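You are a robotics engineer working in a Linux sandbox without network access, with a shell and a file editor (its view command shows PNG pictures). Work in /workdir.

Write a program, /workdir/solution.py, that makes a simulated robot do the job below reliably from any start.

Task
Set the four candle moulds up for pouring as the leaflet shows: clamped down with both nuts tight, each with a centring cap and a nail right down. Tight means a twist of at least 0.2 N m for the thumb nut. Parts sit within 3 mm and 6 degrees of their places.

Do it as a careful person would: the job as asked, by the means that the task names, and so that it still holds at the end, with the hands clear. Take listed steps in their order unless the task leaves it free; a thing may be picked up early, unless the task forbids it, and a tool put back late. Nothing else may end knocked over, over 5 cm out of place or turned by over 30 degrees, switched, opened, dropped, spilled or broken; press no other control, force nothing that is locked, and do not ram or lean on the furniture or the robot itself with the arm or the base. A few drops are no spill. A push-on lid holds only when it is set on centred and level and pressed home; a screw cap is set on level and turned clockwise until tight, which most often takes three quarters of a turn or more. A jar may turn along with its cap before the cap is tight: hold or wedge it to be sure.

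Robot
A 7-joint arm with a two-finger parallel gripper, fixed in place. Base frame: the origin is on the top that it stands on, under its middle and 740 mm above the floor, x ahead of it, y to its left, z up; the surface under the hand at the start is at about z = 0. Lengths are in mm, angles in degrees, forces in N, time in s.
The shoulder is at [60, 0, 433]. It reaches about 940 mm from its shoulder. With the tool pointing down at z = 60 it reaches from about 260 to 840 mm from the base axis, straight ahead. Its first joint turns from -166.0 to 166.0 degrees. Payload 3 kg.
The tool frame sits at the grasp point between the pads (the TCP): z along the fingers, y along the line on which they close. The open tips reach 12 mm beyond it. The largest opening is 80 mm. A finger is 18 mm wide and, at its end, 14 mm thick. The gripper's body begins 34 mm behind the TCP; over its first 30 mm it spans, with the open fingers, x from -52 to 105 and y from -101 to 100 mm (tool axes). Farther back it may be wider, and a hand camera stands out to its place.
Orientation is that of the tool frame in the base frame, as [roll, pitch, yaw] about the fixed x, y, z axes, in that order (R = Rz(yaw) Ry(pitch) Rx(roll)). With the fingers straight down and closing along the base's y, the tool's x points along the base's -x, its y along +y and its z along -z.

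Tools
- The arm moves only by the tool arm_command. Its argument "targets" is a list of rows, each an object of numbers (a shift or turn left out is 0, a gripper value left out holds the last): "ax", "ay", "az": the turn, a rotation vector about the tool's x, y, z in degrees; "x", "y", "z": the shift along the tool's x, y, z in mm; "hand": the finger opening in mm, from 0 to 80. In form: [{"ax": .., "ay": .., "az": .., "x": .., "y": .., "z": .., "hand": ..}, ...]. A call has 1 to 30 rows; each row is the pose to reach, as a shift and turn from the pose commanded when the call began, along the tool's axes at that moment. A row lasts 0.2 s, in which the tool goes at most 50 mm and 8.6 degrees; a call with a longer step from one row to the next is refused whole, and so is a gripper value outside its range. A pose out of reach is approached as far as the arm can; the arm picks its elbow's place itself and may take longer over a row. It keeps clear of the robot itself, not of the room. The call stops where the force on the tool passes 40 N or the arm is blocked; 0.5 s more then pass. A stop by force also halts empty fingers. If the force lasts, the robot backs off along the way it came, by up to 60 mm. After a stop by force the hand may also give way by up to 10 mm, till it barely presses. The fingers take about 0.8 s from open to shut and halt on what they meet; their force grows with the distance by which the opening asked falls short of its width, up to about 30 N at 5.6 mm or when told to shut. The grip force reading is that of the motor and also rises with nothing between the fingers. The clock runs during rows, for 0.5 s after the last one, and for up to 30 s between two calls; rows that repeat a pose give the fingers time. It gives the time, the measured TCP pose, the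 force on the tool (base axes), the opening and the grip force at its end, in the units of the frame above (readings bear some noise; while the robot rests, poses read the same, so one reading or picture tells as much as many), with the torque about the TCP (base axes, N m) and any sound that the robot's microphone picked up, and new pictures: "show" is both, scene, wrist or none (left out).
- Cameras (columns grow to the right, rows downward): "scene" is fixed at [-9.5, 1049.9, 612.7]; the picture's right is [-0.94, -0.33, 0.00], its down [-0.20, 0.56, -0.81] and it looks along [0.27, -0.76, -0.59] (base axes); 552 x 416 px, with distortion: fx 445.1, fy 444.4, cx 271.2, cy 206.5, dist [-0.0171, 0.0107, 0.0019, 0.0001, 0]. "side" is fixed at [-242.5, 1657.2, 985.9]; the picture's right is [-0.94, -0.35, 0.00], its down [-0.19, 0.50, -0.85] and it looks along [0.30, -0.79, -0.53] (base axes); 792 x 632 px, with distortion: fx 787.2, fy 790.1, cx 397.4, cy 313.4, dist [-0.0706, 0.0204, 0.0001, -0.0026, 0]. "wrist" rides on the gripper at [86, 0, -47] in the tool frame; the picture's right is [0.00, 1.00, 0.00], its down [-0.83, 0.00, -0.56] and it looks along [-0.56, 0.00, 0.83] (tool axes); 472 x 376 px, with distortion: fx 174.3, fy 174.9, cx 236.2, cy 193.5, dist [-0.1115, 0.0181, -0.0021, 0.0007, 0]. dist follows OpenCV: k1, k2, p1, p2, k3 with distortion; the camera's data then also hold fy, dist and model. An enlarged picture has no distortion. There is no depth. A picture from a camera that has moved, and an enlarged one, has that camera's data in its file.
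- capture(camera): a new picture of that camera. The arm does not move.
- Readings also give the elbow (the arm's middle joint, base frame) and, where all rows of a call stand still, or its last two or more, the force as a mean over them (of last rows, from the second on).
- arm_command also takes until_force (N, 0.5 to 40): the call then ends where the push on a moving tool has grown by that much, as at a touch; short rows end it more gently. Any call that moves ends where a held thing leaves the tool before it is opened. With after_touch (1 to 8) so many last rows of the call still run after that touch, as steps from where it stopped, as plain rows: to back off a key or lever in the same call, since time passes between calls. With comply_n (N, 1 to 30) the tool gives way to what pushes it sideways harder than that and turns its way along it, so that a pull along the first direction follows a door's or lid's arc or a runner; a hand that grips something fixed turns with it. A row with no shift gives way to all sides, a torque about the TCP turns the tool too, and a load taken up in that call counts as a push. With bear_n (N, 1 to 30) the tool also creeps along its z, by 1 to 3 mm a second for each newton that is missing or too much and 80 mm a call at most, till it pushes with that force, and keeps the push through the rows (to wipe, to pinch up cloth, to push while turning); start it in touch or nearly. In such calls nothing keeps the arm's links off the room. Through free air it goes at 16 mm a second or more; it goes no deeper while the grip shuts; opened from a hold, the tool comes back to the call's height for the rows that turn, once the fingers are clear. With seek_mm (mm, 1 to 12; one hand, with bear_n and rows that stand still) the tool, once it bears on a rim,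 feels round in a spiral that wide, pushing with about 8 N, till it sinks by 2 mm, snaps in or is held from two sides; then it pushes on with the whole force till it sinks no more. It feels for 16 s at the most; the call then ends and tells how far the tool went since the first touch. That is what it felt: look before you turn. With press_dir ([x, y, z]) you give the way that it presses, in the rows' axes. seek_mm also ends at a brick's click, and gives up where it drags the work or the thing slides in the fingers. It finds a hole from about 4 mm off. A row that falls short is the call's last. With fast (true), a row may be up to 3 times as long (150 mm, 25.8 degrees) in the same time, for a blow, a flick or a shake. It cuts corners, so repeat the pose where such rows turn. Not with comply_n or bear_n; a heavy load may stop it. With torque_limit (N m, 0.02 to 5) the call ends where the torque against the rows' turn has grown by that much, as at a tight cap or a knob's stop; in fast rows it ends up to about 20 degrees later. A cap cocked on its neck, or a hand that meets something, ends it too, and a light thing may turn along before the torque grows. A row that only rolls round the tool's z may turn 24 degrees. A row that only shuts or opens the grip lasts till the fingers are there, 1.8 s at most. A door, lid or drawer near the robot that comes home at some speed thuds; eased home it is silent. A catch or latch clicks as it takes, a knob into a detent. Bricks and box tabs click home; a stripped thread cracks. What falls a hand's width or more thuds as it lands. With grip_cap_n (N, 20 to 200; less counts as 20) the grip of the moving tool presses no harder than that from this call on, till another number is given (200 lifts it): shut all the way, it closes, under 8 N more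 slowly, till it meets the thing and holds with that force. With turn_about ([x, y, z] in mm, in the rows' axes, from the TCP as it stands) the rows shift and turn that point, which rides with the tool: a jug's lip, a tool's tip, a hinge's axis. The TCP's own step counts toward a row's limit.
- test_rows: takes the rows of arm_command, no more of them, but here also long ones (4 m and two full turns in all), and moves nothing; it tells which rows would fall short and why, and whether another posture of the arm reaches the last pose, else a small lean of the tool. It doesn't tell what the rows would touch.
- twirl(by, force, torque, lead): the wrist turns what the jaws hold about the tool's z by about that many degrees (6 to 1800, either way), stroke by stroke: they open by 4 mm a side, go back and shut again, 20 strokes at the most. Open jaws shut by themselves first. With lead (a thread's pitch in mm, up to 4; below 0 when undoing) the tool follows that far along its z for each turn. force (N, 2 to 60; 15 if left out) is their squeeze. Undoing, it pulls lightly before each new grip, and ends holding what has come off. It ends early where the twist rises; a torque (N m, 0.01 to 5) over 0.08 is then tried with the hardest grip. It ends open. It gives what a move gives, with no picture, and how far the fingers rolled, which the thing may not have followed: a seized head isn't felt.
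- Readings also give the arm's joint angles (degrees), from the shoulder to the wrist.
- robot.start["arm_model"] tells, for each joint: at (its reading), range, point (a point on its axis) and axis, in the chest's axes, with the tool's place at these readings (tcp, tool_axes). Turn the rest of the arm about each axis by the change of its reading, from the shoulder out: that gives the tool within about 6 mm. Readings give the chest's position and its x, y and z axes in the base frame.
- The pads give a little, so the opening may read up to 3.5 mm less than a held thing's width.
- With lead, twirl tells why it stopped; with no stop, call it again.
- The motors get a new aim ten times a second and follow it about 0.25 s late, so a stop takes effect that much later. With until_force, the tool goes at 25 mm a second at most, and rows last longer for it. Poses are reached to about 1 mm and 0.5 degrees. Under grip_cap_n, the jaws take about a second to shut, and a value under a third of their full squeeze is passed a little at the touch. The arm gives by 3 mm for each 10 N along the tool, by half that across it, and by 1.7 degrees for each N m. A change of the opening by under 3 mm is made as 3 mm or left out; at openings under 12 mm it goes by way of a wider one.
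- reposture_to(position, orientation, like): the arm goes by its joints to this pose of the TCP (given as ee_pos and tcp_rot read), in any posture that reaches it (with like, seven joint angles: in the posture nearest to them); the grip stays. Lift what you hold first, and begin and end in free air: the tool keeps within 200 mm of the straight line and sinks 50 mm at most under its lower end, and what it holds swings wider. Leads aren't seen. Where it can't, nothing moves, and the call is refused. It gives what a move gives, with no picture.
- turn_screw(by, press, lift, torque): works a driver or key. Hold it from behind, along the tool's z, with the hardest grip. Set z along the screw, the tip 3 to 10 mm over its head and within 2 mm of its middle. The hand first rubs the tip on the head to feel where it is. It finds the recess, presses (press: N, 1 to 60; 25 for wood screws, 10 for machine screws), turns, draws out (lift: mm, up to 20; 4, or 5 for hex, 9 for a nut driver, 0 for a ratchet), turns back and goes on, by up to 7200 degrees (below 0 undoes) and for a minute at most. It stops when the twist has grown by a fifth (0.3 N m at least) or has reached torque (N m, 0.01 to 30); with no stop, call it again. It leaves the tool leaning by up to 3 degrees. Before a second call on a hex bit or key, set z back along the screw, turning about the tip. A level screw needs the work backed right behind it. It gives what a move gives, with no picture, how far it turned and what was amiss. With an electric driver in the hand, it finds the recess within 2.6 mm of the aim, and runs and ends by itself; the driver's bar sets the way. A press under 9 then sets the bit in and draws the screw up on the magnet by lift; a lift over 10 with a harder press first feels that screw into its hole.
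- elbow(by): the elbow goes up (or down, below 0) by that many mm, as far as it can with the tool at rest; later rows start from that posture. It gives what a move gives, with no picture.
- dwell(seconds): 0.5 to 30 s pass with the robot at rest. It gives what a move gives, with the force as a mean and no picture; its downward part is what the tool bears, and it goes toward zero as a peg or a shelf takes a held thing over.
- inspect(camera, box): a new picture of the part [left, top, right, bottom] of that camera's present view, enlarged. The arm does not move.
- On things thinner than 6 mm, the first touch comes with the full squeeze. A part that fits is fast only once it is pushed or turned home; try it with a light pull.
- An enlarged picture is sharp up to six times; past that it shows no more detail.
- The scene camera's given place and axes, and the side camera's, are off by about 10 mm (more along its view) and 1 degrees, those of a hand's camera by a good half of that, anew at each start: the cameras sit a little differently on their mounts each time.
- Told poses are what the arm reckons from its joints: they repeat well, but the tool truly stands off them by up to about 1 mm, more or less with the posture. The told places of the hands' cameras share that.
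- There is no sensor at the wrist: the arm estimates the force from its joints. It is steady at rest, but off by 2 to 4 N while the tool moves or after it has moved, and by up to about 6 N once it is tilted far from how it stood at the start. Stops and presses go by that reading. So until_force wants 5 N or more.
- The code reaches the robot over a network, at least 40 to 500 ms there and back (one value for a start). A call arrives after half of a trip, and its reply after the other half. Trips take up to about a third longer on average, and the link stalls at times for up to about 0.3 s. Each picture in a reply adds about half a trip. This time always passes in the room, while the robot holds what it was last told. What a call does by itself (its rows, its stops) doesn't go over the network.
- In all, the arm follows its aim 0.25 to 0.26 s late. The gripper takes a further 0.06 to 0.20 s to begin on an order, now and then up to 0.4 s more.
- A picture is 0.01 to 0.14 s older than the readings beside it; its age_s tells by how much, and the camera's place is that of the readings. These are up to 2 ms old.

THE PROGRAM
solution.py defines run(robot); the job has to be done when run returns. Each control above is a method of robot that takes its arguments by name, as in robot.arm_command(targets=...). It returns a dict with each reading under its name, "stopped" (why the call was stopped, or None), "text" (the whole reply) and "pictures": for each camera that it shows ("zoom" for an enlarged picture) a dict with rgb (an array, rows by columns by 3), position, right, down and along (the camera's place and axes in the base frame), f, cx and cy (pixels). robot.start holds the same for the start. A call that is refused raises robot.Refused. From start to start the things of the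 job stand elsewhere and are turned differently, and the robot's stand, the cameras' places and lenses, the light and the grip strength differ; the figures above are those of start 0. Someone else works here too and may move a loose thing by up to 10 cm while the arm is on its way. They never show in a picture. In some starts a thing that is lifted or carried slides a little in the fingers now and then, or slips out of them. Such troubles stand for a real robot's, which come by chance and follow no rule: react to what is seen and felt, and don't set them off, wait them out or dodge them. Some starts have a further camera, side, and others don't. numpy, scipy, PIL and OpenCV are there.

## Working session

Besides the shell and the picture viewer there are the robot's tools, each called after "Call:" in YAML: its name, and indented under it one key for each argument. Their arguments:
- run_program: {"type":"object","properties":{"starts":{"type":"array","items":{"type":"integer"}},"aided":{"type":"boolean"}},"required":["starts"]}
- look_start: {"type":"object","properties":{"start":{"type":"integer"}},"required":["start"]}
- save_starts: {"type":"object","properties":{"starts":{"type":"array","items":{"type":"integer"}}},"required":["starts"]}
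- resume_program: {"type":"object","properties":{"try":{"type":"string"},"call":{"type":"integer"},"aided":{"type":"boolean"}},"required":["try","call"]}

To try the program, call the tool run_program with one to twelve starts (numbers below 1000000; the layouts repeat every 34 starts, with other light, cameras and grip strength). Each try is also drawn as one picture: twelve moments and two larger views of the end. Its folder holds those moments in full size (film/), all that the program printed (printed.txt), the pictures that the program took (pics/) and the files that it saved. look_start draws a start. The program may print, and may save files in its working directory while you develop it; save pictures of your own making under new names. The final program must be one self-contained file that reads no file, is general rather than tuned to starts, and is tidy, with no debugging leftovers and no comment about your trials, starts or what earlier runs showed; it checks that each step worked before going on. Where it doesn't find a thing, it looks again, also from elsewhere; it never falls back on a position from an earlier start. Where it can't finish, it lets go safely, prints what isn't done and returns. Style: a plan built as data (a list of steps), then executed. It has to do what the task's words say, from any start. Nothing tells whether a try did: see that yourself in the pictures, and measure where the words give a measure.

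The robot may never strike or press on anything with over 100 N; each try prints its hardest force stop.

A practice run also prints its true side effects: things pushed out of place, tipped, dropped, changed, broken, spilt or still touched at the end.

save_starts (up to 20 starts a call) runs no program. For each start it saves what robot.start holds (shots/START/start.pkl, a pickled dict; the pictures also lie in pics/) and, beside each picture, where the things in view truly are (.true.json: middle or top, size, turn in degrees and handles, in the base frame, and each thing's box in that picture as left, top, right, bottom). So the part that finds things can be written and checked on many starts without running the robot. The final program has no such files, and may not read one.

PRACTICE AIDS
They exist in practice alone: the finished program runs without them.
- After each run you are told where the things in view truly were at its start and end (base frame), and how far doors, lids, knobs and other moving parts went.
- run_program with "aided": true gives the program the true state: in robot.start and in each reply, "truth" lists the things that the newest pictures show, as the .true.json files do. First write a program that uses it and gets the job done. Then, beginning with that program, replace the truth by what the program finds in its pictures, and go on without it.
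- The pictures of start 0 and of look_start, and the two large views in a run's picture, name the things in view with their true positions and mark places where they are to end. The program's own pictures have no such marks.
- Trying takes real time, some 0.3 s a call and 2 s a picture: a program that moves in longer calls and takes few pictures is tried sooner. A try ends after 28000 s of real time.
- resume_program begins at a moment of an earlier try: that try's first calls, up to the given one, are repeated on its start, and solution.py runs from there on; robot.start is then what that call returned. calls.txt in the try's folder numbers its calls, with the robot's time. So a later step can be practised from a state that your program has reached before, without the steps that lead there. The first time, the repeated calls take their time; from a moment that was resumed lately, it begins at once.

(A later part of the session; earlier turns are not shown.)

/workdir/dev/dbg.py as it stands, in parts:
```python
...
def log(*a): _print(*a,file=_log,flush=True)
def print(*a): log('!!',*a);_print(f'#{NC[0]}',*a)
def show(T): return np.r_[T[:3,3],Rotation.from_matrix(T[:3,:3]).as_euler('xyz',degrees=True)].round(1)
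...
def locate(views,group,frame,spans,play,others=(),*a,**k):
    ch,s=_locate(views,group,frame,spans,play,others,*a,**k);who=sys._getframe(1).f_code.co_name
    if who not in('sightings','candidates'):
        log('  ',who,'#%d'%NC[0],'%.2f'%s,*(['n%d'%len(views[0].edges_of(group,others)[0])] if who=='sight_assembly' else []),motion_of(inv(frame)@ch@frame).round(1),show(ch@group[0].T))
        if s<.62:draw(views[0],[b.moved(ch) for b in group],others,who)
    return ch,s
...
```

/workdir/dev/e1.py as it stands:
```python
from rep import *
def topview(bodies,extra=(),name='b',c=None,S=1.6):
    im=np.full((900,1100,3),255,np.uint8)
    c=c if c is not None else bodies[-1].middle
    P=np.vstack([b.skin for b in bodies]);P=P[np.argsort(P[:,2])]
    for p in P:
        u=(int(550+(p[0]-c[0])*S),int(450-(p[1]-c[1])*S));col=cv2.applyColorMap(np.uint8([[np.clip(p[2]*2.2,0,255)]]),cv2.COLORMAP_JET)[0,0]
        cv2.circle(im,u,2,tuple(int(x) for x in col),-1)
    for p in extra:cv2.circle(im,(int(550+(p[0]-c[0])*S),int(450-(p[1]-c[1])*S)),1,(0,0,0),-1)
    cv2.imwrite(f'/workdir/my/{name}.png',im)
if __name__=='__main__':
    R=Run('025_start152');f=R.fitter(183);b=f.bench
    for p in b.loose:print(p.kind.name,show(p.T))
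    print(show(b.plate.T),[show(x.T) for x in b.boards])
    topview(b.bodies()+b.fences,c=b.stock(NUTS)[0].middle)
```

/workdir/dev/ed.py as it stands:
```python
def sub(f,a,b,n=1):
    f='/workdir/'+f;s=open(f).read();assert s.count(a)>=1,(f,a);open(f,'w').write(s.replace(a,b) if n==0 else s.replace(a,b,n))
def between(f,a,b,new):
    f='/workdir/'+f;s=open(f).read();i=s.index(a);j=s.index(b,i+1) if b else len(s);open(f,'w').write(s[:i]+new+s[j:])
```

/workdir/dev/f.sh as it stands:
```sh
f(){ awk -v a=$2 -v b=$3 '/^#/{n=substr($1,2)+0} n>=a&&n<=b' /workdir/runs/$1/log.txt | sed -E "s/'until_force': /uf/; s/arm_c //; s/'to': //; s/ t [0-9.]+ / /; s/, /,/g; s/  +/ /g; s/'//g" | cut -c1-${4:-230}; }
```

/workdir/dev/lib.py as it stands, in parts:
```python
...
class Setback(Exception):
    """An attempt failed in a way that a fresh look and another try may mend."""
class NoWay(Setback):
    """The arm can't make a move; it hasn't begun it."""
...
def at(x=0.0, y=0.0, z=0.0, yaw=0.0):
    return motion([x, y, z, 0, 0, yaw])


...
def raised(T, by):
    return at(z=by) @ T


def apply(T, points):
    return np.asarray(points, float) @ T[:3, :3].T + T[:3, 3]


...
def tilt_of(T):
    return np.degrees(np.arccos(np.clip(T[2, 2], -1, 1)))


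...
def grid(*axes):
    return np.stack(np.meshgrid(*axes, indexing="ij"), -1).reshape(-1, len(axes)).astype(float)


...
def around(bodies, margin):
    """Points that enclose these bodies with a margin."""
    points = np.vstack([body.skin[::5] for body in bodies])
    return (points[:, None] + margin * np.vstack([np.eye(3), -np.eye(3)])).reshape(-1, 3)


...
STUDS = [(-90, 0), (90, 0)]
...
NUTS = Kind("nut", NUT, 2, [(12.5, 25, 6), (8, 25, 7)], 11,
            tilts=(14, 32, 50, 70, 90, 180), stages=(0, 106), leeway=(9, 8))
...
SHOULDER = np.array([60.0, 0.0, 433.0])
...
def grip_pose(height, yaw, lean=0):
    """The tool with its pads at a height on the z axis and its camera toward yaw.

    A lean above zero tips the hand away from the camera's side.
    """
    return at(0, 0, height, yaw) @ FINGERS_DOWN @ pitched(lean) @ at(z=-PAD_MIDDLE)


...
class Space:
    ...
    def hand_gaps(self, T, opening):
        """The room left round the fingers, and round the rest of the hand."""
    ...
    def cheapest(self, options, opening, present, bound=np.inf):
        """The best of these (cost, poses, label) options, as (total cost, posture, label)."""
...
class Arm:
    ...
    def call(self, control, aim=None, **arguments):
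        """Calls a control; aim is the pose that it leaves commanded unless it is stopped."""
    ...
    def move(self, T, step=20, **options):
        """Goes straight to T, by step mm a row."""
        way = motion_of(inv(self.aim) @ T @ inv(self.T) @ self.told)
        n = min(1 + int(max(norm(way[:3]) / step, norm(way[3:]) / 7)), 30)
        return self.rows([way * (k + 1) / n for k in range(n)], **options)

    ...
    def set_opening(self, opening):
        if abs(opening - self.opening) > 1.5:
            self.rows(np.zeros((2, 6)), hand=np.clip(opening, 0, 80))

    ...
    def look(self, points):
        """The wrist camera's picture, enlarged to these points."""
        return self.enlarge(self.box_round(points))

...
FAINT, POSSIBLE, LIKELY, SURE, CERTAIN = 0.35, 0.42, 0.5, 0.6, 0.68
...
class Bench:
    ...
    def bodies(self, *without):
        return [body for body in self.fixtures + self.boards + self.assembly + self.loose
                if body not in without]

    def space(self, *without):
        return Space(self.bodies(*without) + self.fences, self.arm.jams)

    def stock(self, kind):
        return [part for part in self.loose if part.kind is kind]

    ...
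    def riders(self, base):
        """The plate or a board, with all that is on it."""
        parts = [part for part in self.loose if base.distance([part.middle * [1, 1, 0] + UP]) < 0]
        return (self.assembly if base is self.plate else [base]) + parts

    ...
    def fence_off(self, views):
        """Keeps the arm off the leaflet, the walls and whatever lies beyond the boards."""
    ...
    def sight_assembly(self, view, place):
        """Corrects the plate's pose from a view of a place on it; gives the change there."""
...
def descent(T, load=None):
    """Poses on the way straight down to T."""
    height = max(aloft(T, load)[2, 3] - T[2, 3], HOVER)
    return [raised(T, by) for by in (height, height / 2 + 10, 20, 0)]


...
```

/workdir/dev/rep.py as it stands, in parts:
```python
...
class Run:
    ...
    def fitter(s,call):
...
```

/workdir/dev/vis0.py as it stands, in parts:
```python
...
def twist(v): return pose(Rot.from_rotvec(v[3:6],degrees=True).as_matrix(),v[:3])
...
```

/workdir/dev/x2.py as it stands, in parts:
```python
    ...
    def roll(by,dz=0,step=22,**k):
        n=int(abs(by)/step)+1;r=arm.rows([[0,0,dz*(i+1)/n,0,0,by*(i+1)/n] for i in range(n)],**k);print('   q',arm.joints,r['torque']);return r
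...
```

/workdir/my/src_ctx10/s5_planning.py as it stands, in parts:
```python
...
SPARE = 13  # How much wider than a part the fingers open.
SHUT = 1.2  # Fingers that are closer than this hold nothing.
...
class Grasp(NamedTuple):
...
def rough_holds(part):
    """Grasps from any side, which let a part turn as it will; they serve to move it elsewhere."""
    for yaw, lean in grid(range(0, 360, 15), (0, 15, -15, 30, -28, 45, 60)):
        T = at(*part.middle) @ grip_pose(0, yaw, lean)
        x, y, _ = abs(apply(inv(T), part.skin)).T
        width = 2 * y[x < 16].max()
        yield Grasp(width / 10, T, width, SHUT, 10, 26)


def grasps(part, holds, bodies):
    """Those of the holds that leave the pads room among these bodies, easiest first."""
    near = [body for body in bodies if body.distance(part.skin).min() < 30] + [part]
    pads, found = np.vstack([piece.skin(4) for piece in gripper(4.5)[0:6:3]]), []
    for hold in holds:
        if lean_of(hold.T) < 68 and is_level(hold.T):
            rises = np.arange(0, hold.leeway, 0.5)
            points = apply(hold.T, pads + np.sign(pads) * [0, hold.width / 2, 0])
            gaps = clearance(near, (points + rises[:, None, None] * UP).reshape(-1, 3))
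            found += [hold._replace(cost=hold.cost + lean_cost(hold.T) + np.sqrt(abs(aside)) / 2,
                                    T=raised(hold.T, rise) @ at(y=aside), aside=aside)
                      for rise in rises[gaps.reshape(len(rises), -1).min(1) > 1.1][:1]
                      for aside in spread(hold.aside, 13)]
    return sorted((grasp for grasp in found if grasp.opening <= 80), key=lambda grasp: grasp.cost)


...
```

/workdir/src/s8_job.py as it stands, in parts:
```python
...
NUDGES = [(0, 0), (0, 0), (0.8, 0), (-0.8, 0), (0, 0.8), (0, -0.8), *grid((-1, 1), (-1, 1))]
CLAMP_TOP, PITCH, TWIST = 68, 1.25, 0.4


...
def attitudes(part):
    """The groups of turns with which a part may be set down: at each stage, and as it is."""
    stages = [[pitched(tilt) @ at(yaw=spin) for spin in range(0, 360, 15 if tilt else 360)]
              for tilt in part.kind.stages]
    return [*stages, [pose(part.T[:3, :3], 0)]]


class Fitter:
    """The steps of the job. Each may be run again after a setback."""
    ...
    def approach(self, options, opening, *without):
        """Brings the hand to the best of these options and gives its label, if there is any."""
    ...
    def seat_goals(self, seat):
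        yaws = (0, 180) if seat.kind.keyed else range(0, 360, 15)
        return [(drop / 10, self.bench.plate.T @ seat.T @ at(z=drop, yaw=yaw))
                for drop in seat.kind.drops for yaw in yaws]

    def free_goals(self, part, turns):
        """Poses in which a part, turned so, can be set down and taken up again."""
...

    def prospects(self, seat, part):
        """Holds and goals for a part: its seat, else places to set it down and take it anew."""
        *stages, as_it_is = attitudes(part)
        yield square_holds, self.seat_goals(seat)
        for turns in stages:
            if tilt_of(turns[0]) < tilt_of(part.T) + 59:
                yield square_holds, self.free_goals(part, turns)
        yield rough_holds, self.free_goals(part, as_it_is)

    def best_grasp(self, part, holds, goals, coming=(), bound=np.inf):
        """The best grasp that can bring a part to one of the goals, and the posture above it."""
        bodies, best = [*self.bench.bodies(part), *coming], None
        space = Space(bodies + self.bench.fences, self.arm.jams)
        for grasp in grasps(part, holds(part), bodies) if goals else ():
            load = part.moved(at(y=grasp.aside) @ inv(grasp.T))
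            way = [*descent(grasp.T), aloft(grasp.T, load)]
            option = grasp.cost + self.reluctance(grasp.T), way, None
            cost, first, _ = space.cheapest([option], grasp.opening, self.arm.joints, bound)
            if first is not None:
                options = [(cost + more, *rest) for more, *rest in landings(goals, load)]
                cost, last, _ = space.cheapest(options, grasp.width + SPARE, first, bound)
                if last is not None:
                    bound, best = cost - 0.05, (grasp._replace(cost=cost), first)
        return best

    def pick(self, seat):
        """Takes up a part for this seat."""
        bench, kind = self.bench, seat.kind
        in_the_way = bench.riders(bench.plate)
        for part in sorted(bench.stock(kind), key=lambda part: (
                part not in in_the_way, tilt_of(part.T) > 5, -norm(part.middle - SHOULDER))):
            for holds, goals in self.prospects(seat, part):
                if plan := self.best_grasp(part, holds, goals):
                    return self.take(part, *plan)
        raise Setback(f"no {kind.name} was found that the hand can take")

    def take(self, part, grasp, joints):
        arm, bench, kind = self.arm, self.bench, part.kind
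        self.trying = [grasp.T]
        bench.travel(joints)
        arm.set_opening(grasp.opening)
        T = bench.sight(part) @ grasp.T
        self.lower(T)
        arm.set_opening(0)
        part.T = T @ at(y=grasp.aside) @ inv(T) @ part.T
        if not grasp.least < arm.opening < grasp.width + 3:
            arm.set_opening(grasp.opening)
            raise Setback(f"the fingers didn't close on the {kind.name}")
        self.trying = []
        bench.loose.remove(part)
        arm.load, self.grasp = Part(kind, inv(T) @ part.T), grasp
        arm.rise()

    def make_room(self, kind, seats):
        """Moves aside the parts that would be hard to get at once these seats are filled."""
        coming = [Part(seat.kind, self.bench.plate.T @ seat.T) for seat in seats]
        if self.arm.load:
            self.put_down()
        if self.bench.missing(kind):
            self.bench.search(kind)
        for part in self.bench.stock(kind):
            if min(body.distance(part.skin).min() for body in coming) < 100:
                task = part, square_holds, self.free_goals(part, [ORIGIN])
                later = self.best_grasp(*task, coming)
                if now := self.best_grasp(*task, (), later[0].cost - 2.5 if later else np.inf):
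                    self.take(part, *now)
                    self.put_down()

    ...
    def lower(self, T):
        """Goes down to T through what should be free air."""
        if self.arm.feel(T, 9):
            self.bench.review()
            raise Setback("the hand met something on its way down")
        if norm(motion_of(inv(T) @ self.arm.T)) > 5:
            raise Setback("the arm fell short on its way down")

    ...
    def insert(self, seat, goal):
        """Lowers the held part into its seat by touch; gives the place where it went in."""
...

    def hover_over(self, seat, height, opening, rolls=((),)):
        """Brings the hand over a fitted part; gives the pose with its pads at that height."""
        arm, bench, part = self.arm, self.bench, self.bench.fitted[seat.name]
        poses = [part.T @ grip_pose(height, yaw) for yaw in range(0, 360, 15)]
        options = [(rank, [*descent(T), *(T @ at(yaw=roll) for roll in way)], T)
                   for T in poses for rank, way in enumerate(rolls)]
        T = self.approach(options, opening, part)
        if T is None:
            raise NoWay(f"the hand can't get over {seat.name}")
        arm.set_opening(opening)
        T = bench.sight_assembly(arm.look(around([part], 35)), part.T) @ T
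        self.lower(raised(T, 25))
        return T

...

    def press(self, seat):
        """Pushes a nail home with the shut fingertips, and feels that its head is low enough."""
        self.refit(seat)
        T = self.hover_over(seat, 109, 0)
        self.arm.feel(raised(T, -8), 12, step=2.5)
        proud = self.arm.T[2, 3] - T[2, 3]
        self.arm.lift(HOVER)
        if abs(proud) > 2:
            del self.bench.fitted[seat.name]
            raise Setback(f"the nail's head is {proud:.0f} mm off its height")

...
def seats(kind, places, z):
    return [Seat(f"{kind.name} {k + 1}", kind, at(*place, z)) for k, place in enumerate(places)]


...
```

```bash
cd /workdir && . dev/f.sh; n=$(grep -B1 "GAUGE curve nut 2" runs/026_start168/log.txt | head -1 | cut -d' ' -f1 | tr -d '#'); echo $n; f 026_start168 $((n-92)) $((n-68)) 150
```

```text
552
#460 {[0,0,0,0,0,0,34]} [134.4,-233.6,85.5] F [0.3,1.0,0.3] w 34.5 0.1 [-43,27,-10,157,121,5,-94] 
#462 {[0,0,0,0,0,30]} [134.3,-233.7,84.6] F [1.4,0.6,1.2] w 34.5 0.1 [-53,27,-3,154,130,1,-76] 
#463 {[0,0,0,0,0,0,0]} [134.8,-233.6,85.8] F [4.3,1.9,0.0] w 25.8 42.9 [-53,27,-3,154,130,1,-76] 
#464 {[0,0,0,0,0,-30]} [134.3,-233.6,85.9] F [0.3,3.2,6.0] w 25.8 42.8 [-44,27,-9,156,122,5,-95] 
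#465 {[0,0,0,0,0,0,34]} [134.3,-233.8,85.0] F [0.8,2.2,-0.2] w 33.9 0.2 [-44,27,-10,156,122,5,-95] 
#467 {[0,0,0,0,0,30]} [134.8,-233.6,85.7] F [0.3,1.0,0.2] w 33.9 0.0 [-52,27,-3,154,130,2,-75] 
#468 {[0,0,0,0,0,0,0]} [134.8,-233.6,85.6] F [0.2,0.9,4.2] w 25.8 42.9 [-54,27,-2,154,129,2,-75] 
#469 {[0,0,0,0,0,-30]} [134.4,-233.8,85.5] F [-1.1,3.3,4.5] w 24.4 43.2 [-43,27,-10,156,122,5,-95] 
#470 {[0,0,0,0,0,0,34]} [134.3,-233.8,85.4] F [0.2,1.9,0.2] w 34.5 0.0 [-43,27,-10,156,122,5,-95] 
#472 {[0,0,0,0,0,30]} [134.6,-233.3,85.0] F [0.3,0.9,0.7] w 34.5 0.2 [-54,27,-2,154,129,2,-75] 
#473 {[0,0,0,0,0,0,0]} [134.7,-233.6,85.9] F [3.3,2.9,3.6] w 25.8 42.8 [-54,27,-2,154,129,1,-75] 
#474 {[0,0,0,0,0,12]} [134.9,-233.7,85.9] F [1.0,0.5,0.2] w 24.4 43.3 [-56,27,-1,154,132,0,-68] 
#475 {[0,0,0,0,0,0,34]} [134.9,-233.7,85.8] F [0.5,1.3,0.5] w 34.5 0.2 [-56,27,-1,154,133,0,-68] 
#477 {[-1,0,0,0,0,-12]} [134.2,-234.6,85.5] F [0.5,1.9,0.2] w 34.5 0.0 [-53,27,-3,155,127,2,-73] 
#478 {[0,0,0,0,0,0,0]} [134.4,-234.7,85.5] F [-0.9,-0.6,0.3] w 25.8 43.1 [-53,27,-3,155,128,2,-74] 
#479 {[0,0,0,0,0,12]} [134.5,-234.5,85.6] F [1.4,3.1,0.2] w 24.4 43.2 [-56,27,-1,153,134,0,-69] 
#480 {[0,0,0,0,0,0,34]} [134.5,-234.5,85.6] F [-0.1,1.1,0.3] w 34.5 0.1 [-56,27,-1,153,134,0,-69] 
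#482 {[0,0,0,0,0,-12]} [134.1,-234.1,85.1] F [-0.5,1.9,0.5] w 34.5 0.0 [-52,27,-4,154,129,2,-75] 
#483 {[0,0,0,0,0,0,0]} [134.6,-234.1,85.1] F [0.1,0.5,0.1] w 25.8 43.3 [-52,27,-4,154,129,2,-75] 
#484 {[0,0,0,0,0,12]} [134.6,-234.2,85.1] F [1.4,2.6,-0.2] w 24.4 43.0 [-54,27,-2,154,132,1,-67] 
```

```bash
cd /workdir/dev && export OMP_NUM_THREADS=1 OPENBLAS_NUM_THREADS=1 && cat > e2.py <<'E'
from e1 import *
for name,calls in(('028_start219',(140,182)),('025_start152',(183,))):
 R=Run(name)
 for c in calls:
  if c==140:c=[s['call'] for s in R.states if s['name'].startswith('clear caps')][0]
  f=R.fitter(c);b=f.bench;nut=min(b.stock(NUTS),key=lambda p:norm(p.middle-b.plate.middle));sp=b.space(nut);o=[]
  print(name,c,show(nut.T),list(b.fitted))
  for yaw,lean in grid(range(0,360,5),range(-30,66,10)):
    T0=at(*nut.middle)@grip_pose(0,yaw,lean);x,y,_=abs(apply(inv(T0),nut.skin)).T;w=2*y[x<16].max();m=(80-w-13)/2
    for aside in(0,-13,13,-m,m):
     for rise in(4,10):
      T=raised(T0,rise)@at(y=aside);op=w+13+2*abs(aside);g=np.array(sp.hand_gaps(T,op))
      if g[0]>0 and g[1]>2:o.append((round(min(g[0]+3.5,g[1]),1),yaw,lean,round(aside),rise,*g.round(1),round(sp.cheapest([(0,descent(T),None)],op,f.arm.joints)[0],1)))
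  o.sort(key=lambda x:(x[-1],-x[0]));print(len(o),sum(np.isfinite(x[-1]) for x in o))
  for x in o[:6]:print('  ',*x)
E
timeout 550 python3 e2.py
```

```text
028_start219 145 [224.83 451.58  21.28 179.67 -89.61 -89.01] ['mould 1', 'mould 2', 'mould 3', 'mould 4']
737 511
   8.5 230.0 -10.0 13 4 5.0 16.4 0.2
   8.5 230.0 -10.0 18 4 5.0 16.4 0.2
   13.9 230.0 -10.0 13 10 10.4 15.4 0.3
   13.9 230.0 -10.0 18 10 10.4 15.4 0.3
   13.8 220.0 -10.0 19 10 10.3 13.8 0.3
   13.7 225.0 -10.0 13 10 10.2 14.3 0.3
028_start219 182 [224.83 451.58  21.28 179.67 -89.61 -89.01] ['mould 1', 'mould 2', 'mould 3', 'mould 4', 'clamp plate', 'nut 1']
152 71
   11.2 320.0 50.0 19 10 7.7 11.2 0.9
   10.4 320.0 50.0 13 10 6.9 10.7 0.9
   10.2 325.0 50.0 13 10 7.4 10.2 1.0
   10.2 325.0 50.0 19 10 7.4 10.2 1.0
   8.9 325.0 60.0 19 10 7.7 8.9 1.3
   8.5 340.0 50.0 -21 10 5.0 8.9 1.3
025_start152 183 [235.97 424.32   9.06  -0.66   0.65  -0.  ] ['mould 1', 'mould 2', 'mould 3', 'mould 4', 'clamp plate', 'nut 1']
7 2
   5.1 245.0 0.0 20 10 9.1 5.1 2.1
   4.2 250.0 0.0 20 10 9.1 4.2 2.4
   3.9 245.0 0.0 13 10 9.1 3.9 inf
   3.4 330.0 50.0 0 10 2.7 3.4 inf
   2.8 330.0 50.0 -13 10 0.3 2.8 inf
   2.2 325.0 50.0 0 10 2.7 2.2 inf
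```

```bash
cd /workdir && export OMP_NUM_THREADS=1 OPENBLAS_NUM_THREADS=1 && cp -r src my/src_028 && python3 - <<'E'
import sys;sys.path.insert(0,'dev')
from ed import *
between('src/s5_planning.py','    for yaw, lean in grid(range(0, 360, 15), (0, 15, -15, 30, -28','def grasps(','''    for yaw, lean in grid(np.arange(0, 360, 7.5), (0, 15, -15, 30, -28, 40, 50, 60)):
        T = at(*part.middle) @ grip_pose(0, yaw, lean)
        x, y, _ = abs(apply(inv(T), part.skin)).T
        width = 2 * y[x < 16].max()
        aside = np.clip((79 - SPARE - width) / 2, 0, 26)
        for rise in (0, 5, 9):
            yield Grasp(width / 10 + (rise / 6) ** 2, raised(T, rise), width, SHUT, 10 - rise, aside)


''')
between('src/s8_job.py','    def prospects(self','    def best_grasp(','''    def prospects(self, part):
        """Holds and goals with which to set a part down elsewhere, the most upright first."""
        *stages, as_it_is = attitudes(part)
        for turns in stages:
            if tilt_of(turns[0]) < tilt_of(part.T) + 59:
                yield square_holds, self.free_goals(part, turns)
        yield rough_holds, self.free_goals(part, as_it_is)

''')
sub('src/s8_job.py','''    def best_grasp(self, part, holds, goals, coming=(), bound=np.inf):''','''    def best_grasp(self, part, holds, goals, coming=()):''')
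sub('src/s8_job.py','''        bodies, best = [*self.bench.bodies(part), *coming], None
''','''        bodies, best, bound = [*self.bench.bodies(part), *coming], None, np.inf
''')
between('src/s8_job.py','    def pick(self','    def take(','''    def way_out(self, part, coming=()):
        """The best grasp with which to set a part down elsewhere, and the posture above it."""
        plans = (self.best_grasp(part, *prospect, coming) for prospect in self.prospects(part))
        return next(filter(None, plans), None)

    def pick(self, seat):
        """Takes up a part for this seat, or else so that it can be set down and taken anew."""
        bench, kind = self.bench, seat.kind
        in_the_way = bench.riders(bench.plate)
        for part in sorted(bench.stock(kind), key=lambda part: (
                part not in in_the_way, tilt_of(part.T) > 5, -norm(part.middle - SHOULDER))):
            plan = self.best_grasp(part, square_holds, self.seat_goals(seat)) or self.way_out(part)
            if plan:
                return self.take(part, *plan)
        raise Setback(f"no {kind.name} was found that the hand can take")

''')
between('src/s8_job.py','                task = part, square_holds','                    self.take(part, *now)','''                now, later = self.way_out(part), self.way_out(part, coming)
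                if now and (not later or later[0].cost > now[0].cost + 2.5):
''')
between('src/s8_job.py','    def hover_over(','    def press(','''    def hover_over(self, seat, height, opening, strokes=(0,)):
        """Brings the hand over a fitted part.

        Gives the pose with the pads at that height, and the first stroke that it has room to roll.
        """
        arm, bench, part = self.arm, self.bench, self.bench.fitted[seat.name]
        poses = [part.T @ grip_pose(height, yaw) for yaw in range(0, 360, 15)]
        options = [(rank, [*descent(T), T @ at(yaw=stroke / 2), T @ at(yaw=stroke)], (T, stroke))
                   for T in poses for rank, stroke in enumerate(strokes)]
        choice = self.approach(options, opening, part)
        if choice is None:
            raise NoWay(f"the hand can't get over {seat.name}")
        arm.set_opening(opening)
        T = bench.sight_assembly(arm.look(around([part], 35)), part.T) @ choice[0]
        self.lower(raised(T, 25))
        return T, choice[1]

    def over_nut(self, seat):
        """Brings the hand over a nut; gives its gap to the clamp plate, and a grip and stroke."""
        T, stroke = self.hover_over(seat, 14, ROUND_NUT, STROKES)
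        nut = self.bench.fitted[seat.name]
        view = self.arm.look(around([nut], 8))
        change, share = locate([view], [nut], nut.T, [1.5, 1.5, 9, 0, 0, 0],
                               [0.5, 0.5, 5, 0, 0, 0], self.bench.bodies(nut))
        if share < LIKELY:
            raise Setback("the nut isn't seen on its stud")
        nut.T = raised(nut.T, change[2, 3])
        return nut.T[2, 3] - CLAMP_TOP, (change @ T, stroke)

    def turn_nut(self, grip, stroke, by, twist=TWIST):
        """Turns a nut clockwise, stroke by stroke; tells whether it put up this twist."""
        arm = self.arm
        self.lower(grip)
        for done in np.arange(0, by, stroke):
            start = grip @ at(z=PITCH * done / 360)
            if arm.move(start)["stopped"]:
                raise Setback("the hand met something as it turned back")
            arm.set_opening(0)
            reply = arm.move(start @ at(z=PITCH * stroke / 360, yaw=stroke), torque_limit=twist)
            arm.set_opening(ROUND_NUT)
            if reply["stopped"]:
                return "torque" in reply["stopped"]
        return False

    def run_down(self, seat):
        """Turns a nut till it nearly touches; pulled tight alone it would tip the clamp plate."""
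        for _ in range(8):
            gap, hold = self.over_nut(seat)
            if gap < 1.2 or (self.turn_nut(*hold, min(360 * (gap - 0.7) / PITCH, 750)) and gap < 2):
                return
        raise Setback(f"the nut is still {gap:.1f} mm over the clamp plate")

    def tighten(self, seat):
        """Turns a nut till the twist is felt, or till the hardest grip has slipped round it."""
        felt = any(self.turn_nut(*self.over_nut(seat)[1], 400) for _ in range(2))
        if self.over_nut(seat)[0] > 2:
            raise Setback("the nut is stuck" if felt else "the nut doesn't come down")

    def nip_up(self, seat):
        """Turns a nut on till the hardest grip slips, as the felt twist is only an estimate."""
        self.turn_nut(*self.over_nut(seat)[1], 100, twist=1.0)

''')
sub('src/s8_job.py','T = self.hover_over(seat, 109, 0)','T, _ = self.hover_over(seat, 109, 0)')
sub('src/s8_job.py','''CLAMP_TOP, PITCH, TWIST = 68, 1.25, 0.4
''','''CLAMP_TOP, PITCH, TWIST = 68, 1.25, 0.3
ROUND_NUT = 38  # The opening with which the fingers turn freely round a nut.
STROKES = (108, 72, 36)  # Turns that bring the pads from flat to flat of a nut's ten.
''')
E
awk 'length>100{print FILENAME": "FNR}' src/*.py; cat > dev/tq4.py <<'E'
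_attempt3=attempt
def nyaw(f):
    f.arm.call('capture',camera='wrist');t=TRUTH[0] or [];t=t['things'] if isinstance(t,dict) else t
    p=[x for x in t if x['name']=='cooling plate'];n=[x for x in t if x['name']=='thumb nut' and norm(f.arm.T[:3,3]-x['centre'])<70]
    return (int((n[0]['yaw']-p[0]['yaw'])%360),n[0]['centre'],p[0]['centre'],p[0]['yaw']) if p and n else -1
_turn=Fitter.turn_nut
def turn(f,*a,**k):
    y=nyaw(f);r=_turn(f,*a,**k);log('   YAW',a[1:],k,r,y,nyaw(f));return r
Fitter.turn_nut=turn
def attempt(f,name,step,args,**k):
    if name.startswith('clear caps'):return True
    if name=='fit cap 1':
        for s in seats(NUTS,STUDS,75.4):_attempt3(f,'again',Fitter.nip_up,(s,))
        return False
    return _attempt3(f,name,step,args,**k)
E
python3 dev/build.py dev/dbg.py dev/tq4.py; cd dev; cat > e6.py <<'E'
from e1 import *
for name,c in(('028_start219',182),('025_start152',183)):
  R=Run(name);f=R.fitter(c);b=f.bench;fe=b.fences;b.fence_off([]);b.fences=fe;nut=b.stock(NUTS)[0];t=time.time();p=f.way_out(nut);print(p and (p[0].cost,show(p[0].T),p[0][2:]),time.time()-t)
E
python3 e6.py
```

```text
src/s5_planning.py: 62
(np.float64(8.018683173436127), array([224.72, 442.83,  29.12, 180.  , -15.  ,  75.  ]), (np.float64(29.932008801636755), 1.2, 5, np.float64(0.0))) 21.545599699020386
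(np.float64(9.587209483111025), array([ 217.87,  431.94,   29.06, -180.  ,    0.  , -112.5 ]), (np.float64(26.615696608489657), 1.2, 1, np.float64(19.69215169575517))) 18.584434747695923
```

```bash
cd /workdir && python3 - <<'E'
import sys;sys.path.insert(0,'dev')
from ed import *
sub('src/s5_planning.py','''            yield Grasp(width / 10 + (rise / 6) ** 2, raised(T, rise), width, SHUT, 10 - rise, aside)''','''            cost = width / 10 + (rise / 6) ** 2
            yield Grasp(cost, raised(T, rise), width, SHUT, 10 - rise, aside)''')
sub('dev/tq4.py',"'clear caps'","'clear'")
E
python3 dev/build.py dev/dbg.py dev/tq4.py
```

```text
(no output)
```

Call:
run_program:
  starts: [254,207,221,162,265]
  aided: true

```text
start 254: the program ran to its end; ended at 1131 s after 521 calls; force stops 1, the hardest at 40 N; side effects: none; picture: runs/029_start254/film.png
truly, at the start (base frame, mm): cooling plate middle [253.0, 263.0, 43.0], turned -96.0 degrees; single mould middle [317.0, 89.0, 43.0], turned -92.0 degrees; centring cap middle [222.0, 92.0, 21.0], turned -92.0 degrees; long nail middle [274.0, 588.0, 59.0], turned -90.0 degrees; single mould middle [315.0, 7.0, 43.0], turned -92.0 degrees; centring cap middle [220.0, 10.0, 21.0], turned -92.0 degrees; long nail middle [274.0, 543.0, 59.0], turned -90.0 degrees; single mould middle [431.0, 92.0, 43.0], turned 28.0 degrees; centring cap middle [218.0, -72.0, 21.0], turned -92.0 degrees; long nail middle [274.0, 498.0, 59.0], turned -90.0 degrees; single mould middle [410.0, 5.0, 43.0], turned -92.0 degrees; centring cap middle [313.0, -75.0, 21.0], turned -92.0 degrees; long nail middle [274.0, 453.0, 59.0], turned -90.0 degrees; clamp plate middle [382.0, 520.0, 25.0], turned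 -90.0 degrees; thumb nut middle [211.0, 567.0, 17.0], turned -98.0 degrees; thumb nut middle [237.0, 424.0, 17.0], turned 84.0 degrees
truly, at the end (base frame, mm): cooling plate middle [254.0, 262.0, 43.0], turned -96.0 degrees; single mould middle [221.0, 303.0, 44.0], turned -71.0 degrees; centring cap middle [222.0, 92.0, 21.0], turned -92.0 degrees; long nail middle [274.0, 588.0, 59.0], turned -90.0 degrees; single mould middle [295.0, 294.0, 44.0], turned -63.0 degrees; centring cap middle [220.0, 10.0, 21.0], turned -92.0 degrees; long nail middle [274.0, 543.0, 59.0], turned -90.0 degrees; single mould middle [214.0, 229.0, 44.0], turned 67.0 degrees; centring cap middle [218.0, -72.0, 21.0], turned -92.0 degrees; long nail middle [274.0, 498.0, 59.0], turned -90.0 degrees; single mould middle [288.0, 221.0, 44.0], turned -67.0 degrees; centring cap middle [313.0, -75.0, 21.0], turned -92.0 degrees; long nail middle [274.0, 453.0, 59.0], turned -90.0 degrees; clamp plate middle [255.0, 261.0, 78.0], turned -96.0 degrees; thumb nut middle [245.0, 172.0, 76.0], turned 103.0 degrees; thumb nut middle [264.0, 351.0, 76.0], turned -108.0 degrees
#521 Not done: fit cap 1, fit cap 2, fit cap 3, fit cap 4, fit nail 1, fit nail 2, fit nail 3, fit nail 4, press nail 1 home, press nail 2 home, press nail 3 home, press nail 4 home, check the set-up

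start 207: the program ran to its end; ended at 962 s after 515 calls; force stops 1, the hardest at 40 N; side effects: none; picture: runs/029_start207/film.png
truly, at the start (base frame, mm): cooling plate middle [271.0, 260.0, 43.0], turned -14.0 degrees; single mould middle [321.0, 75.0, 43.0], turned -96.0 degrees; centring cap middle [226.0, 86.0, 21.0], turned -96.0 degrees; long nail middle [276.0, 589.0, 59.0], turned -92.0 degrees; single mould middle [312.0, -6.0, 43.0], turned -96.0 degrees; centring cap middle [217.0, 4.0, 21.0], turned -96.0 degrees; long nail middle [275.0, 544.0, 59.0], turned -92.0 degrees; single mould middle [415.0, 64.0, 43.0], turned -96.0 degrees; centring cap middle [208.0, -77.0, 21.0], turned -96.0 degrees; long nail middle [274.0, 499.0, 59.0], turned -92.0 degrees; single mould middle [406.0, -17.0, 43.0], turned -96.0 degrees; centring cap middle [302.0, -88.0, 21.0], turned -96.0 degrees; long nail middle [272.0, 454.0, 59.0], turned -92.0 degrees; clamp plate middle [382.0, 518.0, 25.0], turned -92.0 degrees; thumb nut middle [214.0, 598.0, 17.0], turned 125.0 degrees; thumb nut middle [231.0, 451.0, 17.0], turned 161.0 degrees
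truly, at the end (base frame, mm): cooling plate middle [272.0, 261.0, 43.0], turned -14.0 degrees; single mould middle [245.0, 306.0, 44.0], turned -65.0 degrees; centring cap middle [226.0, 86.0, 21.0], turned -96.0 degrees; long nail middle [276.0, 589.0, 59.0], turned -92.0 degrees; single mould middle [317.0, 288.0, 44.0], turned -48.0 degrees; centring cap middle [217.0, 4.0, 21.0], turned -96.0 degrees; long nail middle [275.0, 544.0, 59.0], turned -92.0 degrees; single mould middle [227.0, 234.0, 44.0], turned -50.0 degrees; centring cap middle [208.0, -77.0, 21.0], turned -96.0 degrees; long nail middle [274.0, 499.0, 59.0], turned -92.0 degrees; single mould middle [299.0, 216.0, 44.0], turned -52.0 degrees; centring cap middle [302.0, -88.0, 21.0], turned -96.0 degrees; long nail middle [272.0, 454.0, 59.0], turned -92.0 degrees; clamp plate middle [272.0, 261.0, 78.0], turned 166.0 degrees; thumb nut middle [359.0, 240.0, 76.0], turned 43.0 degrees; thumb nut middle [184.0, 282.0, 76.0], turned 62.0 degrees
#515 Not done: fit cap 1, fit cap 2, fit cap 3, fit cap 4, fit nail 1, fit nail 2, fit nail 3, fit nail 4, press nail 1 home, press nail 2 home, press nail 3 home, press nail 4 home, check the set-up

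start 221: the program ran to its end; ended at 1045 s after 536 calls; force stops 0; side effects: none; picture: runs/029_start221/film.png
truly, at the start (base frame, mm): cooling plate middle [250.0, 169.0, 43.0], turned -98.0 degrees; single mould middle [310.0, -20.0, 43.0], turned -97.0 degrees; centring cap middle [216.0, -9.0, 21.0], turned -97.0 degrees; long nail middle [274.0, 488.0, 59.0], turned -90.0 degrees; single mould middle [300.0, -101.0, 43.0], turned -97.0 degrees; centring cap middle [206.0, -90.0, 21.0], turned -97.0 degrees; long nail middle [274.0, 443.0, 59.0], turned -90.0 degrees; single mould middle [404.0, -31.0, 43.0], turned -97.0 degrees; centring cap middle [196.0, -171.0, 21.0], turned -97.0 degrees; long nail middle [274.0, 398.0, 59.0], turned -90.0 degrees; single mould middle [395.0, -112.0, 43.0], turned -97.0 degrees; centring cap middle [291.0, -183.0, 21.0], turned -97.0 degrees; long nail middle [274.0, 353.0, 59.0], turned -90.0 degrees; clamp plate middle [382.0, 420.0, 25.0], turned -90.0 degrees; thumb nut middle [190.0, 490.0, 17.0], turned -151.0 degrees; thumb nut middle [212.0, 375.0, 17.0], turned -90.0 degrees
truly, at the end (base frame, mm): cooling plate middle [259.0, 175.0, 43.0], turned -94.0 degrees; single mould middle [299.0, 210.0, 44.0], turned -52.0 degrees; centring cap middle [216.0, -9.0, 21.0], turned -97.0 degrees; long nail middle [274.0, 488.0, 59.0], turned -90.0 degrees; single mould middle [225.0, 215.0, 44.0], turned -28.0 degrees; centring cap middle [206.0, -90.0, 21.0], turned -97.0 degrees; long nail middle [274.0, 443.0, 59.0], turned -90.0 degrees; single mould middle [294.0, 136.0, 44.0], turned -56.0 degrees; centring cap middle [196.0, -171.0, 21.0], turned -97.0 degrees; long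 nail middle [274.0, 398.0, 59.0], turned -90.0 degrees; single mould middle [220.0, 141.0, 44.0], turned 30.0 degrees; centring cap middle [291.0, -183.0, 21.0], turned -97.0 degrees; long nail middle [274.0, 353.0, 59.0], turned -90.0 degrees; clamp plate middle [259.0, 176.0, 78.0], turned -94.0 degrees; thumb nut middle [253.0, 86.0, 76.0], turned 53.0 degrees; thumb nut middle [265.0, 265.0, 76.0], turned -151.0 degrees
#394 run nut 1 down: the cooling plate isn't where it was
#536 Not done: fit cap 1, fit cap 2, fit cap 3, fit cap 4, fit nail 1, fit nail 2, fit nail 3, fit nail 4, press nail 1 home, press nail 2 home, press nail 3 home, press nail 4 home, check the set-up

start 162: the program ran to its end; ended at 1101 s after 543 calls; force stops 0; side effects: none; picture: runs/029_start162/film.png
truly, at the start (base frame, mm): cooling plate middle [415.0, 81.0, 43.0], turned -133.0 degrees; single mould middle [338.0, -83.0, 43.0], turned -133.0 degrees; centring cap middle [269.0, -19.0, 21.0], turned -133.0 degrees; long nail middle [681.0, 293.0, 59.0], turned -135.0 degrees; single mould middle [283.0, -144.0, 43.0], turned -133.0 degrees; centring cap middle [213.0, -79.0, 21.0], turned -133.0 degrees; long nail middle [649.0, 261.0, 59.0], turned -135.0 degrees; single mould middle [423.0, -151.0, 43.0], turned -22.0 degrees; centring cap middle [157.0, -140.0, 21.0], turned -133.0 degrees; long nail middle [617.0, 229.0, 59.0], turned -135.0 degrees; single mould middle [353.0, -208.0, 43.0], turned -133.0 degrees; centring cap middle [227.0, -204.0, 21.0], turned -133.0 degrees; long nail middle [585.0, 197.0, 59.0], turned -135.0 degrees; clamp plate middle [709.0, 168.0, 25.0], turned -135.0 degrees; thumb nut middle [623.0, 334.0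, 17.0], turned 96.0 degrees; thumb nut middle [570.0, 236.0, 17.0], turned 26.0 degrees
truly, at the end (base frame, mm): cooling plate middle [413.0, 82.0, 43.0], turned -133.0 degrees; single mould middle [412.0, 134.0, 44.0], turned -99.0 degrees; centring cap middle [269.0, -19.0, 21.0], turned -133.0 degrees; long nail middle [681.0, 293.0, 59.0], turned -135.0 degrees; single mould middle [466.0, 83.0, 44.0], turned -118.0 degrees; centring cap middle [213.0, -79.0, 21.0], turned -133.0 degrees; long nail middle [649.0, 261.0, 59.0], turned -135.0 degrees; single mould middle [361.0, 80.0, 44.0], turned 21.0 degrees; centring cap middle [157.0, -140.0, 21.0], turned -133.0 degrees; long nail middle [617.0, 229.0, 59.0], turned -135.0 degrees; single mould middle [415.0, 29.0, 44.0], turned -99.0 degrees; centring cap middle [227.0, -204.0, 21.0], turned -133.0 degrees; long nail middle [585.0, 197.0, 59.0], turned -135.0 degrees; clamp plate middle [414.0, 81.0, 78.0], turned -133.0 degrees; thumb nut middle [352.0, 16.0, 76.0], turned -44.0 degrees; thumb nut middle [475.0, 147.0, 76.0], turned 54.0 degrees
#91 fit mould 3: the mould isn't where it was
#543 Not done: fit cap 1, fit cap 2, fit cap 3, fit cap 4, fit nail 1, fit nail 2, fit nail 3, fit nail 4, press nail 1 home, press nail 2 home, press nail 3 home, press nail 4 home, check the set-up

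start 265: the program ran to its end; ended at 371 s after 174 calls; force stops 0; side effects: none; picture: runs/029_start265/film.png
truly, at the start (base frame, mm): cooling plate middle [262.0, 264.0, 43.0], turned -82.0 degrees; single mould middle [315.0, 82.0, 43.0], turned -90.0 degrees; centring cap middle [220.0, 82.0, 21.0], turned -90.0 degrees; long nail middle [274.0, 588.0, 59.0], turned -90.0 degrees; single mould middle [315.0, 0.0, 43.0], turned -90.0 degrees; centring cap middle [220.0, 0.0, 21.0], turned -90.0 degrees; long nail middle [274.0, 543.0, 59.0], turned -90.0 degrees; single mould middle [434.0, 95.0, 43.0], turned 25.0 degrees; centring cap middle [220.0, -82.0, 21.0], turned -90.0 degrees; long nail middle [274.0, 498.0, 59.0], turned -90.0 degrees; single mould middle [410.0, 0.0, 43.0], turned -90.0 degrees; centring cap middle [315.0, -82.0, 21.0], turned -90.0 degrees; long nail middle [274.0, 453.0, 59.0], turned -90.0 degrees; clamp plate middle [382.0, 520.0, 25.0], turned -90.0 degrees; thumb nut middle [170.0, 559.0, 11.0], turned -24.0 degrees; thumb nut middle [238.0, 425.0, 17.0], turned -47.0 degrees
truly, at the end (base frame, mm): cooling plate middle [262.0, 264.0, 43.0], turned -82.0 degrees; single mould middle [304.0, 232.0, 44.0], turned -93.0 degrees; centring cap middle [220.0, 82.0, 21.0], turned -90.0 degrees; long nail middle [274.0, 588.0, 59.0], turned -90.0 degrees; single mould middle [293.0, 305.0, 44.0], turned -50.0 degrees; centring cap middle [220.0, 0.0, 21.0], turned -90.0 degrees; long nail middle [274.0, 543.0, 59.0], turned -90.0 degrees; single mould middle [230.0, 222.0, 44.0], turned 63.0 degrees; centring cap middle [220.0, -82.0, 21.0], turned -90.0 degrees; long nail middle [274.0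, 498.0, 59.0], turned -90.0 degrees; single mould middle [219.0, 295.0, 44.0], turned -33.0 degrees; centring cap middle [315.0, -82.0, 21.0], turned -90.0 degrees; long nail middle [274.0, 453.0, 59.0], turned -90.0 degrees; clamp plate middle [262.0, 264.0, 78.0], turned -82.0 degrees; thumb nut middle [274.0, 175.0, 83.0], turned 17.0 degrees; thumb nut middle [238.0, 425.0, 17.0], turned -47.0 degrees
#174 fit nut 2: no nut was found that the hand can take
#174 fit nut 2: no nut was found that the hand can take
#174 fit nut 2: no nut was found that the hand can take
#174 fit nut 2: no nut was found that the hand can take
#174 fit nut 2: no nut was found that the hand can take
#174 fit nut 2: no nut was found that the hand can take
#174 fit nut 2: no nut was found that the hand can take
#174 fit nut 2: no nut was found that the hand can take
#174 fit nut 2: no nut was found that the hand can take
#174 fit nut 2: no nut was found that the hand can take
#174 fit nut 2: no nut was found that the hand can take
#174 fit nut 2: no nut was found that the hand can take
#174 fit nut 2: no nut was found that the hand can take
#174 fit nut 2: no nut was found that the hand can take
#174 fit nut 2: no nut was found that the hand can take
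#174 Not done: fit nut 2, run nut 2 down, run nut 1 down, tighten nut 1, tighten nut 2, tighten nut 1, tighten nut 2, nip nut 1 up, nip nut 2 up, fit cap 1, fit cap 2, fit cap 3, fit cap 4, fit nail 1, fit nail 2, fit nail 3, fit nail 4, press nail 1 home, press nail 2 home, press nail 3 home, press nail 4 home, check the set-up
```

```bash
cd /workdir && . dev/f.sh; for s in 254 207 221 162; do echo "-- $s"; grep "YAW\|^== \(run\|tig\|nip\|again\)" runs/029_start$s/log.txt | sed -E "s/np.float64//g; s/ #.*//; s/\.[0-9]+//g; s/, /,/g; s/ +/ /g; s/\{[^}]*\}//; s/ YAW//" | python3 -c "
import sys,re
o=''
for l in sys.stdin:
    if l.startswith('=='):o+='\n'+l[3:].strip()+':';continue
    m=re.findall(r'\((\d+),\[[-\d]+,[-\d]+,(\d+)\],\[([-\d]+),([-\d]+)',l);h=l.split()
    o+=f' {h[0]}{h[1][0]} '+'>'.join(x[0] for x in m)+(f' z{m[-1][1]} p{m[-1][2]},{m[-1][3]};' if m else '')
print(o[1:])"; done; grep -h -B2 "passed its limit" runs/029_*/log.txt | sed -E "s/'//g; s/, /,/g" | cut -c1-200; grep -h "torque_limit" runs/029_*/log.txt | grep -o "stopped in row.*\|out of reach.*" | sed -E 's/[0-9.]+/N/g' | sort | uniq -c
```

```text
-- 254
run nut 2 down: (108,750)F 28>332 z81 p254,263; (108,750)F 332>276 z78 p254,263; (108,(336))F 276>194 z77 p254,263;
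run nut 1 down: (108,750)F 236>209 z81 p254,263; (108,750)F 209>139 z78 p254,262; (108,(258))F 139>167 z77 p254,262;
tighten nut 1: (108,400)T 167>200 z76 p254,262;
tighten nut 2: (108,400)T 194>42 z76 p254,262;
tighten nut 1: (108,400)T 200>200 z76 p254,262;
tighten nut 2: (108,400)T 42>31 z76 p254,262;
nip nut 1 up: (108,100)F 200>200 z76 p254,262;
nip nut 2 up: (108,100)F 31>349 z76 p254,262;
again: (108,100)F 200>199 z76 p254,262;
again: (108,100)F 349>348 z76 p254,262;
-- 207
run nut 2 down: (108,750)F 130>91 z81 p271,260; (108,750)F 91>47 z78 p271,260; (108,(549))F 47>126 z76 p271,260;
run nut 1 down: (108,750)F 85>34 z81 p271,261; (108,750)T 34>17 z81 p271,261; (108,750)F 17>329 z78 p272,261; (108,(371))F 329>258 z77 p272,261;
tighten nut 1: (108,400)T 258>79 z76 p272,261;
tighten nut 2: (108,400)T 127>112 z76 p272,261;
tighten nut 1: (108,400)T 79>70 z76 p272,261;
tighten nut 2: (108,400)T 112>106 z76 p272,261;
nip nut 1 up: (108,100)F 70>58 z76 p272,261;
nip nut 2 up: (108,100)F 106>77 z76 p272,261;
again: (108,100)F 58>57 z76 p272,261;
again: (108,100)F 77>76 z76 p272,261;
-- 221
run nut 2 down: (108,750)F 334>273 z81 p250,170; (108,750)F 273>215 z78 p250,170; (108,(425))F 215>126 z76 p251,170;
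run nut 1 down: (108,750)F 191>124 z81 p250,170; (108,750)F 124>111 z78 p250,171; (108,(348))F 111>18 z77 p250,171;
tighten nut 1: (72,400)T 18>149 z76 p260,175;
tighten nut 2: (108,400)T 127>19 z76 p260,175;
tighten nut 1: (72,400)T 150>149 z76 p260,175;
tighten nut 2: (108,400)T 20>14 z76 p260,175;
nip nut 1 up: (72,100)F 149>147 z76 p259,175;
nip nut 2 up: (108,100)F 15>305 z76 p259,175;
again: (72,100)F 147>147 z76 p259,175;
again: (108,100)F 305>303 z76 p259,175;
-- 162
run nut 2 down: (108,750)F 172>131 z81 p414,82; (108,750)F 131>66 z78 p414,81; (108,(427))F 66>336 z77 p414,81;
run nut 1 down: (108,750)F 144>107 z81 p414,82; (108,750)F 107>88 z78 p414,82; (108,(477))F 88>272 z76 p414,82;
tighten nut 1: (108,400)T 272>89 z76 p413,82;
tighten nut 2: (108,400)T 336>236 z76 p413,82;
tighten nut 1: (108,400)T 89>89 z76 p413,82;
tighten nut 2: (108,400)T 236>214 z76 p413,82;
nip nut 1 up: (108,100)F 89>89 z76 p413,82;
nip nut 2 up: (108,100)F 214>188 z76 p413,82;
again: (108,100)F 89>89 z76 p413,82;
again: (108,100)F 188>187 z76 p413,82;
   sight_assembly #104 0.80 n167 [ 0.6  0.2 -0.1  0.   0.   0.1] [271.2 261.5  -0.1   0.    0.  166. ]
#105 arm_c {until_force: 9,to: [-3,0,12,0,0,0]} t 217.6 [316.2,288.1,93.2] F [-0.6,3.0,1.2] w 44.1 42.9 [63,26,-12,145,7,24,-16]   
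#106 arm_c {until_force: 7,to: [-5,0,18,0,0,0]} t 220.7 [316.3,287.5,77.3] F [0.4,1.4,0.5] w 44.1 42.7 [62,29,-11,144,8,22,-16]  stopped in row 13: the force on the tool passed its limit at 40 N (the 
--
   sight_assembly #59 0.82 n144 [0.2 0.  0.1 0.  0.  0.2] [253.6 263.3   0.1   0.    0.   84.3]
#60 arm_c {until_force: 9,to: [-4,0,12,0,1,0]} t 127.1 [213.6,231.6,93.7] F [-1.1,0.1,0.0] w 44.4 33.9 [39,20,11,162,-32,16,12]   
#61 arm_c {until_force: 7,to: [-5,0,18,0,0,0]} t 129.0 [213.3,232.1,88.3] F [0.2,-0.2,0.3] w 44.4 34.0 [40,22,9,161,-33,15,13]  stopped in row 6: the force on the tool passed its limit at 40 N (the re
     17 stopped in row N: the torque grew by the amount asked 
```

```bash
cd /workdir && . dev/f.sh; f 029_start221 371 382 200; grep -hi "sound\|crack\|thud" runs/02[5-9]*/log.txt | grep -oi "\['[a-z]*:.*" | sed -E 's/[0-9.]+/N/g' | cut -c1-80 | sort | uniq -c
```

```text
#371 {[0,0,0,0,0,0,38]} [236.4,81.7,82.0] F [1.1,1.3,-0.8] w 37.7 0.0 [-32,30,29,165,-129,18,-16] 
#372 {[1,0,0,0,0,-108]} [236.9,83.1,82.2] F [-0.2,1.6,-0.8] w 37.7 0.0 [4,27,7,158,-150,6,-88] 
#373 {[0,0,0,0,0,0,0]} [236.6,82.1,82.4] F [2.6,1.3,-0.9] w 26.1 35.6 [4,27,7,158,-150,6,-88] 
#374 {torque_limit: 0.3,[0,-1,0,0,0,108]} [236.8,81.3,82.1] F [4.2,-5.6,-0.3] w 26.1 35.3 [-33,30,29,164,-128,18,-17] [0.03,-0.05,-0.05] 
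#375 {[0,0,0,0,0,0,38]} [236.7,81.3,82.1] F [1.1,0.5,-0.3] w 38.3 0.1 [-33,30,29,164,-129,18,-17] 
 YAW (108,np.float64(348.88053217844833)) {} False (111,[235.0,82.0,78.0],[250.0,171.0,43.0],-99.0) (18,[236.0,82.0,77.0],[250.0,171.0,43.0],-99.0)
#377 {[2,1,-58,0,0,0]} [236.4,81.8,89.0] F [0.0,-0.6,-2.0] w 38.3 0.0 [-33,28,29,165,-127,17,-17] ["out of reach,approached as far as the arm can: row 1 (row 1: the arm would meet the robots body; sho
#378 repos {dq: 2} [322.2,147.7,175.1] F [-0.5,-0.1,1.2] w 38.3 0.1 [-15,2,43,164,7,30,7] 
#379 repos {dq: 1} [236.3,82.3,140.4] F [0.7,1.6,0.4] w 38.3 0.1 [50,9,-1,171,114,0,48] 
 sight_assembly #380 0.10 n248 [ 4.2 -1.4 -0.2 0. 0. 0.9] [248.4 175.6 -0.2 0. 0. 83.4]
 sight_assembly #381 0.14 n248 [ 3.8 -5.1 -0.1 0. 0. -1.2] [255.2 174.3 -0.1 0. 0. 81.4]
#382 {[0,0,0,0,0,0,80]} [236.3,82.3,140.4] F [-0.2,1.6,0.1] w 79.8 0.1 [50,9,-1,171,115,0,47] 
      6 ['heard: thud']
```

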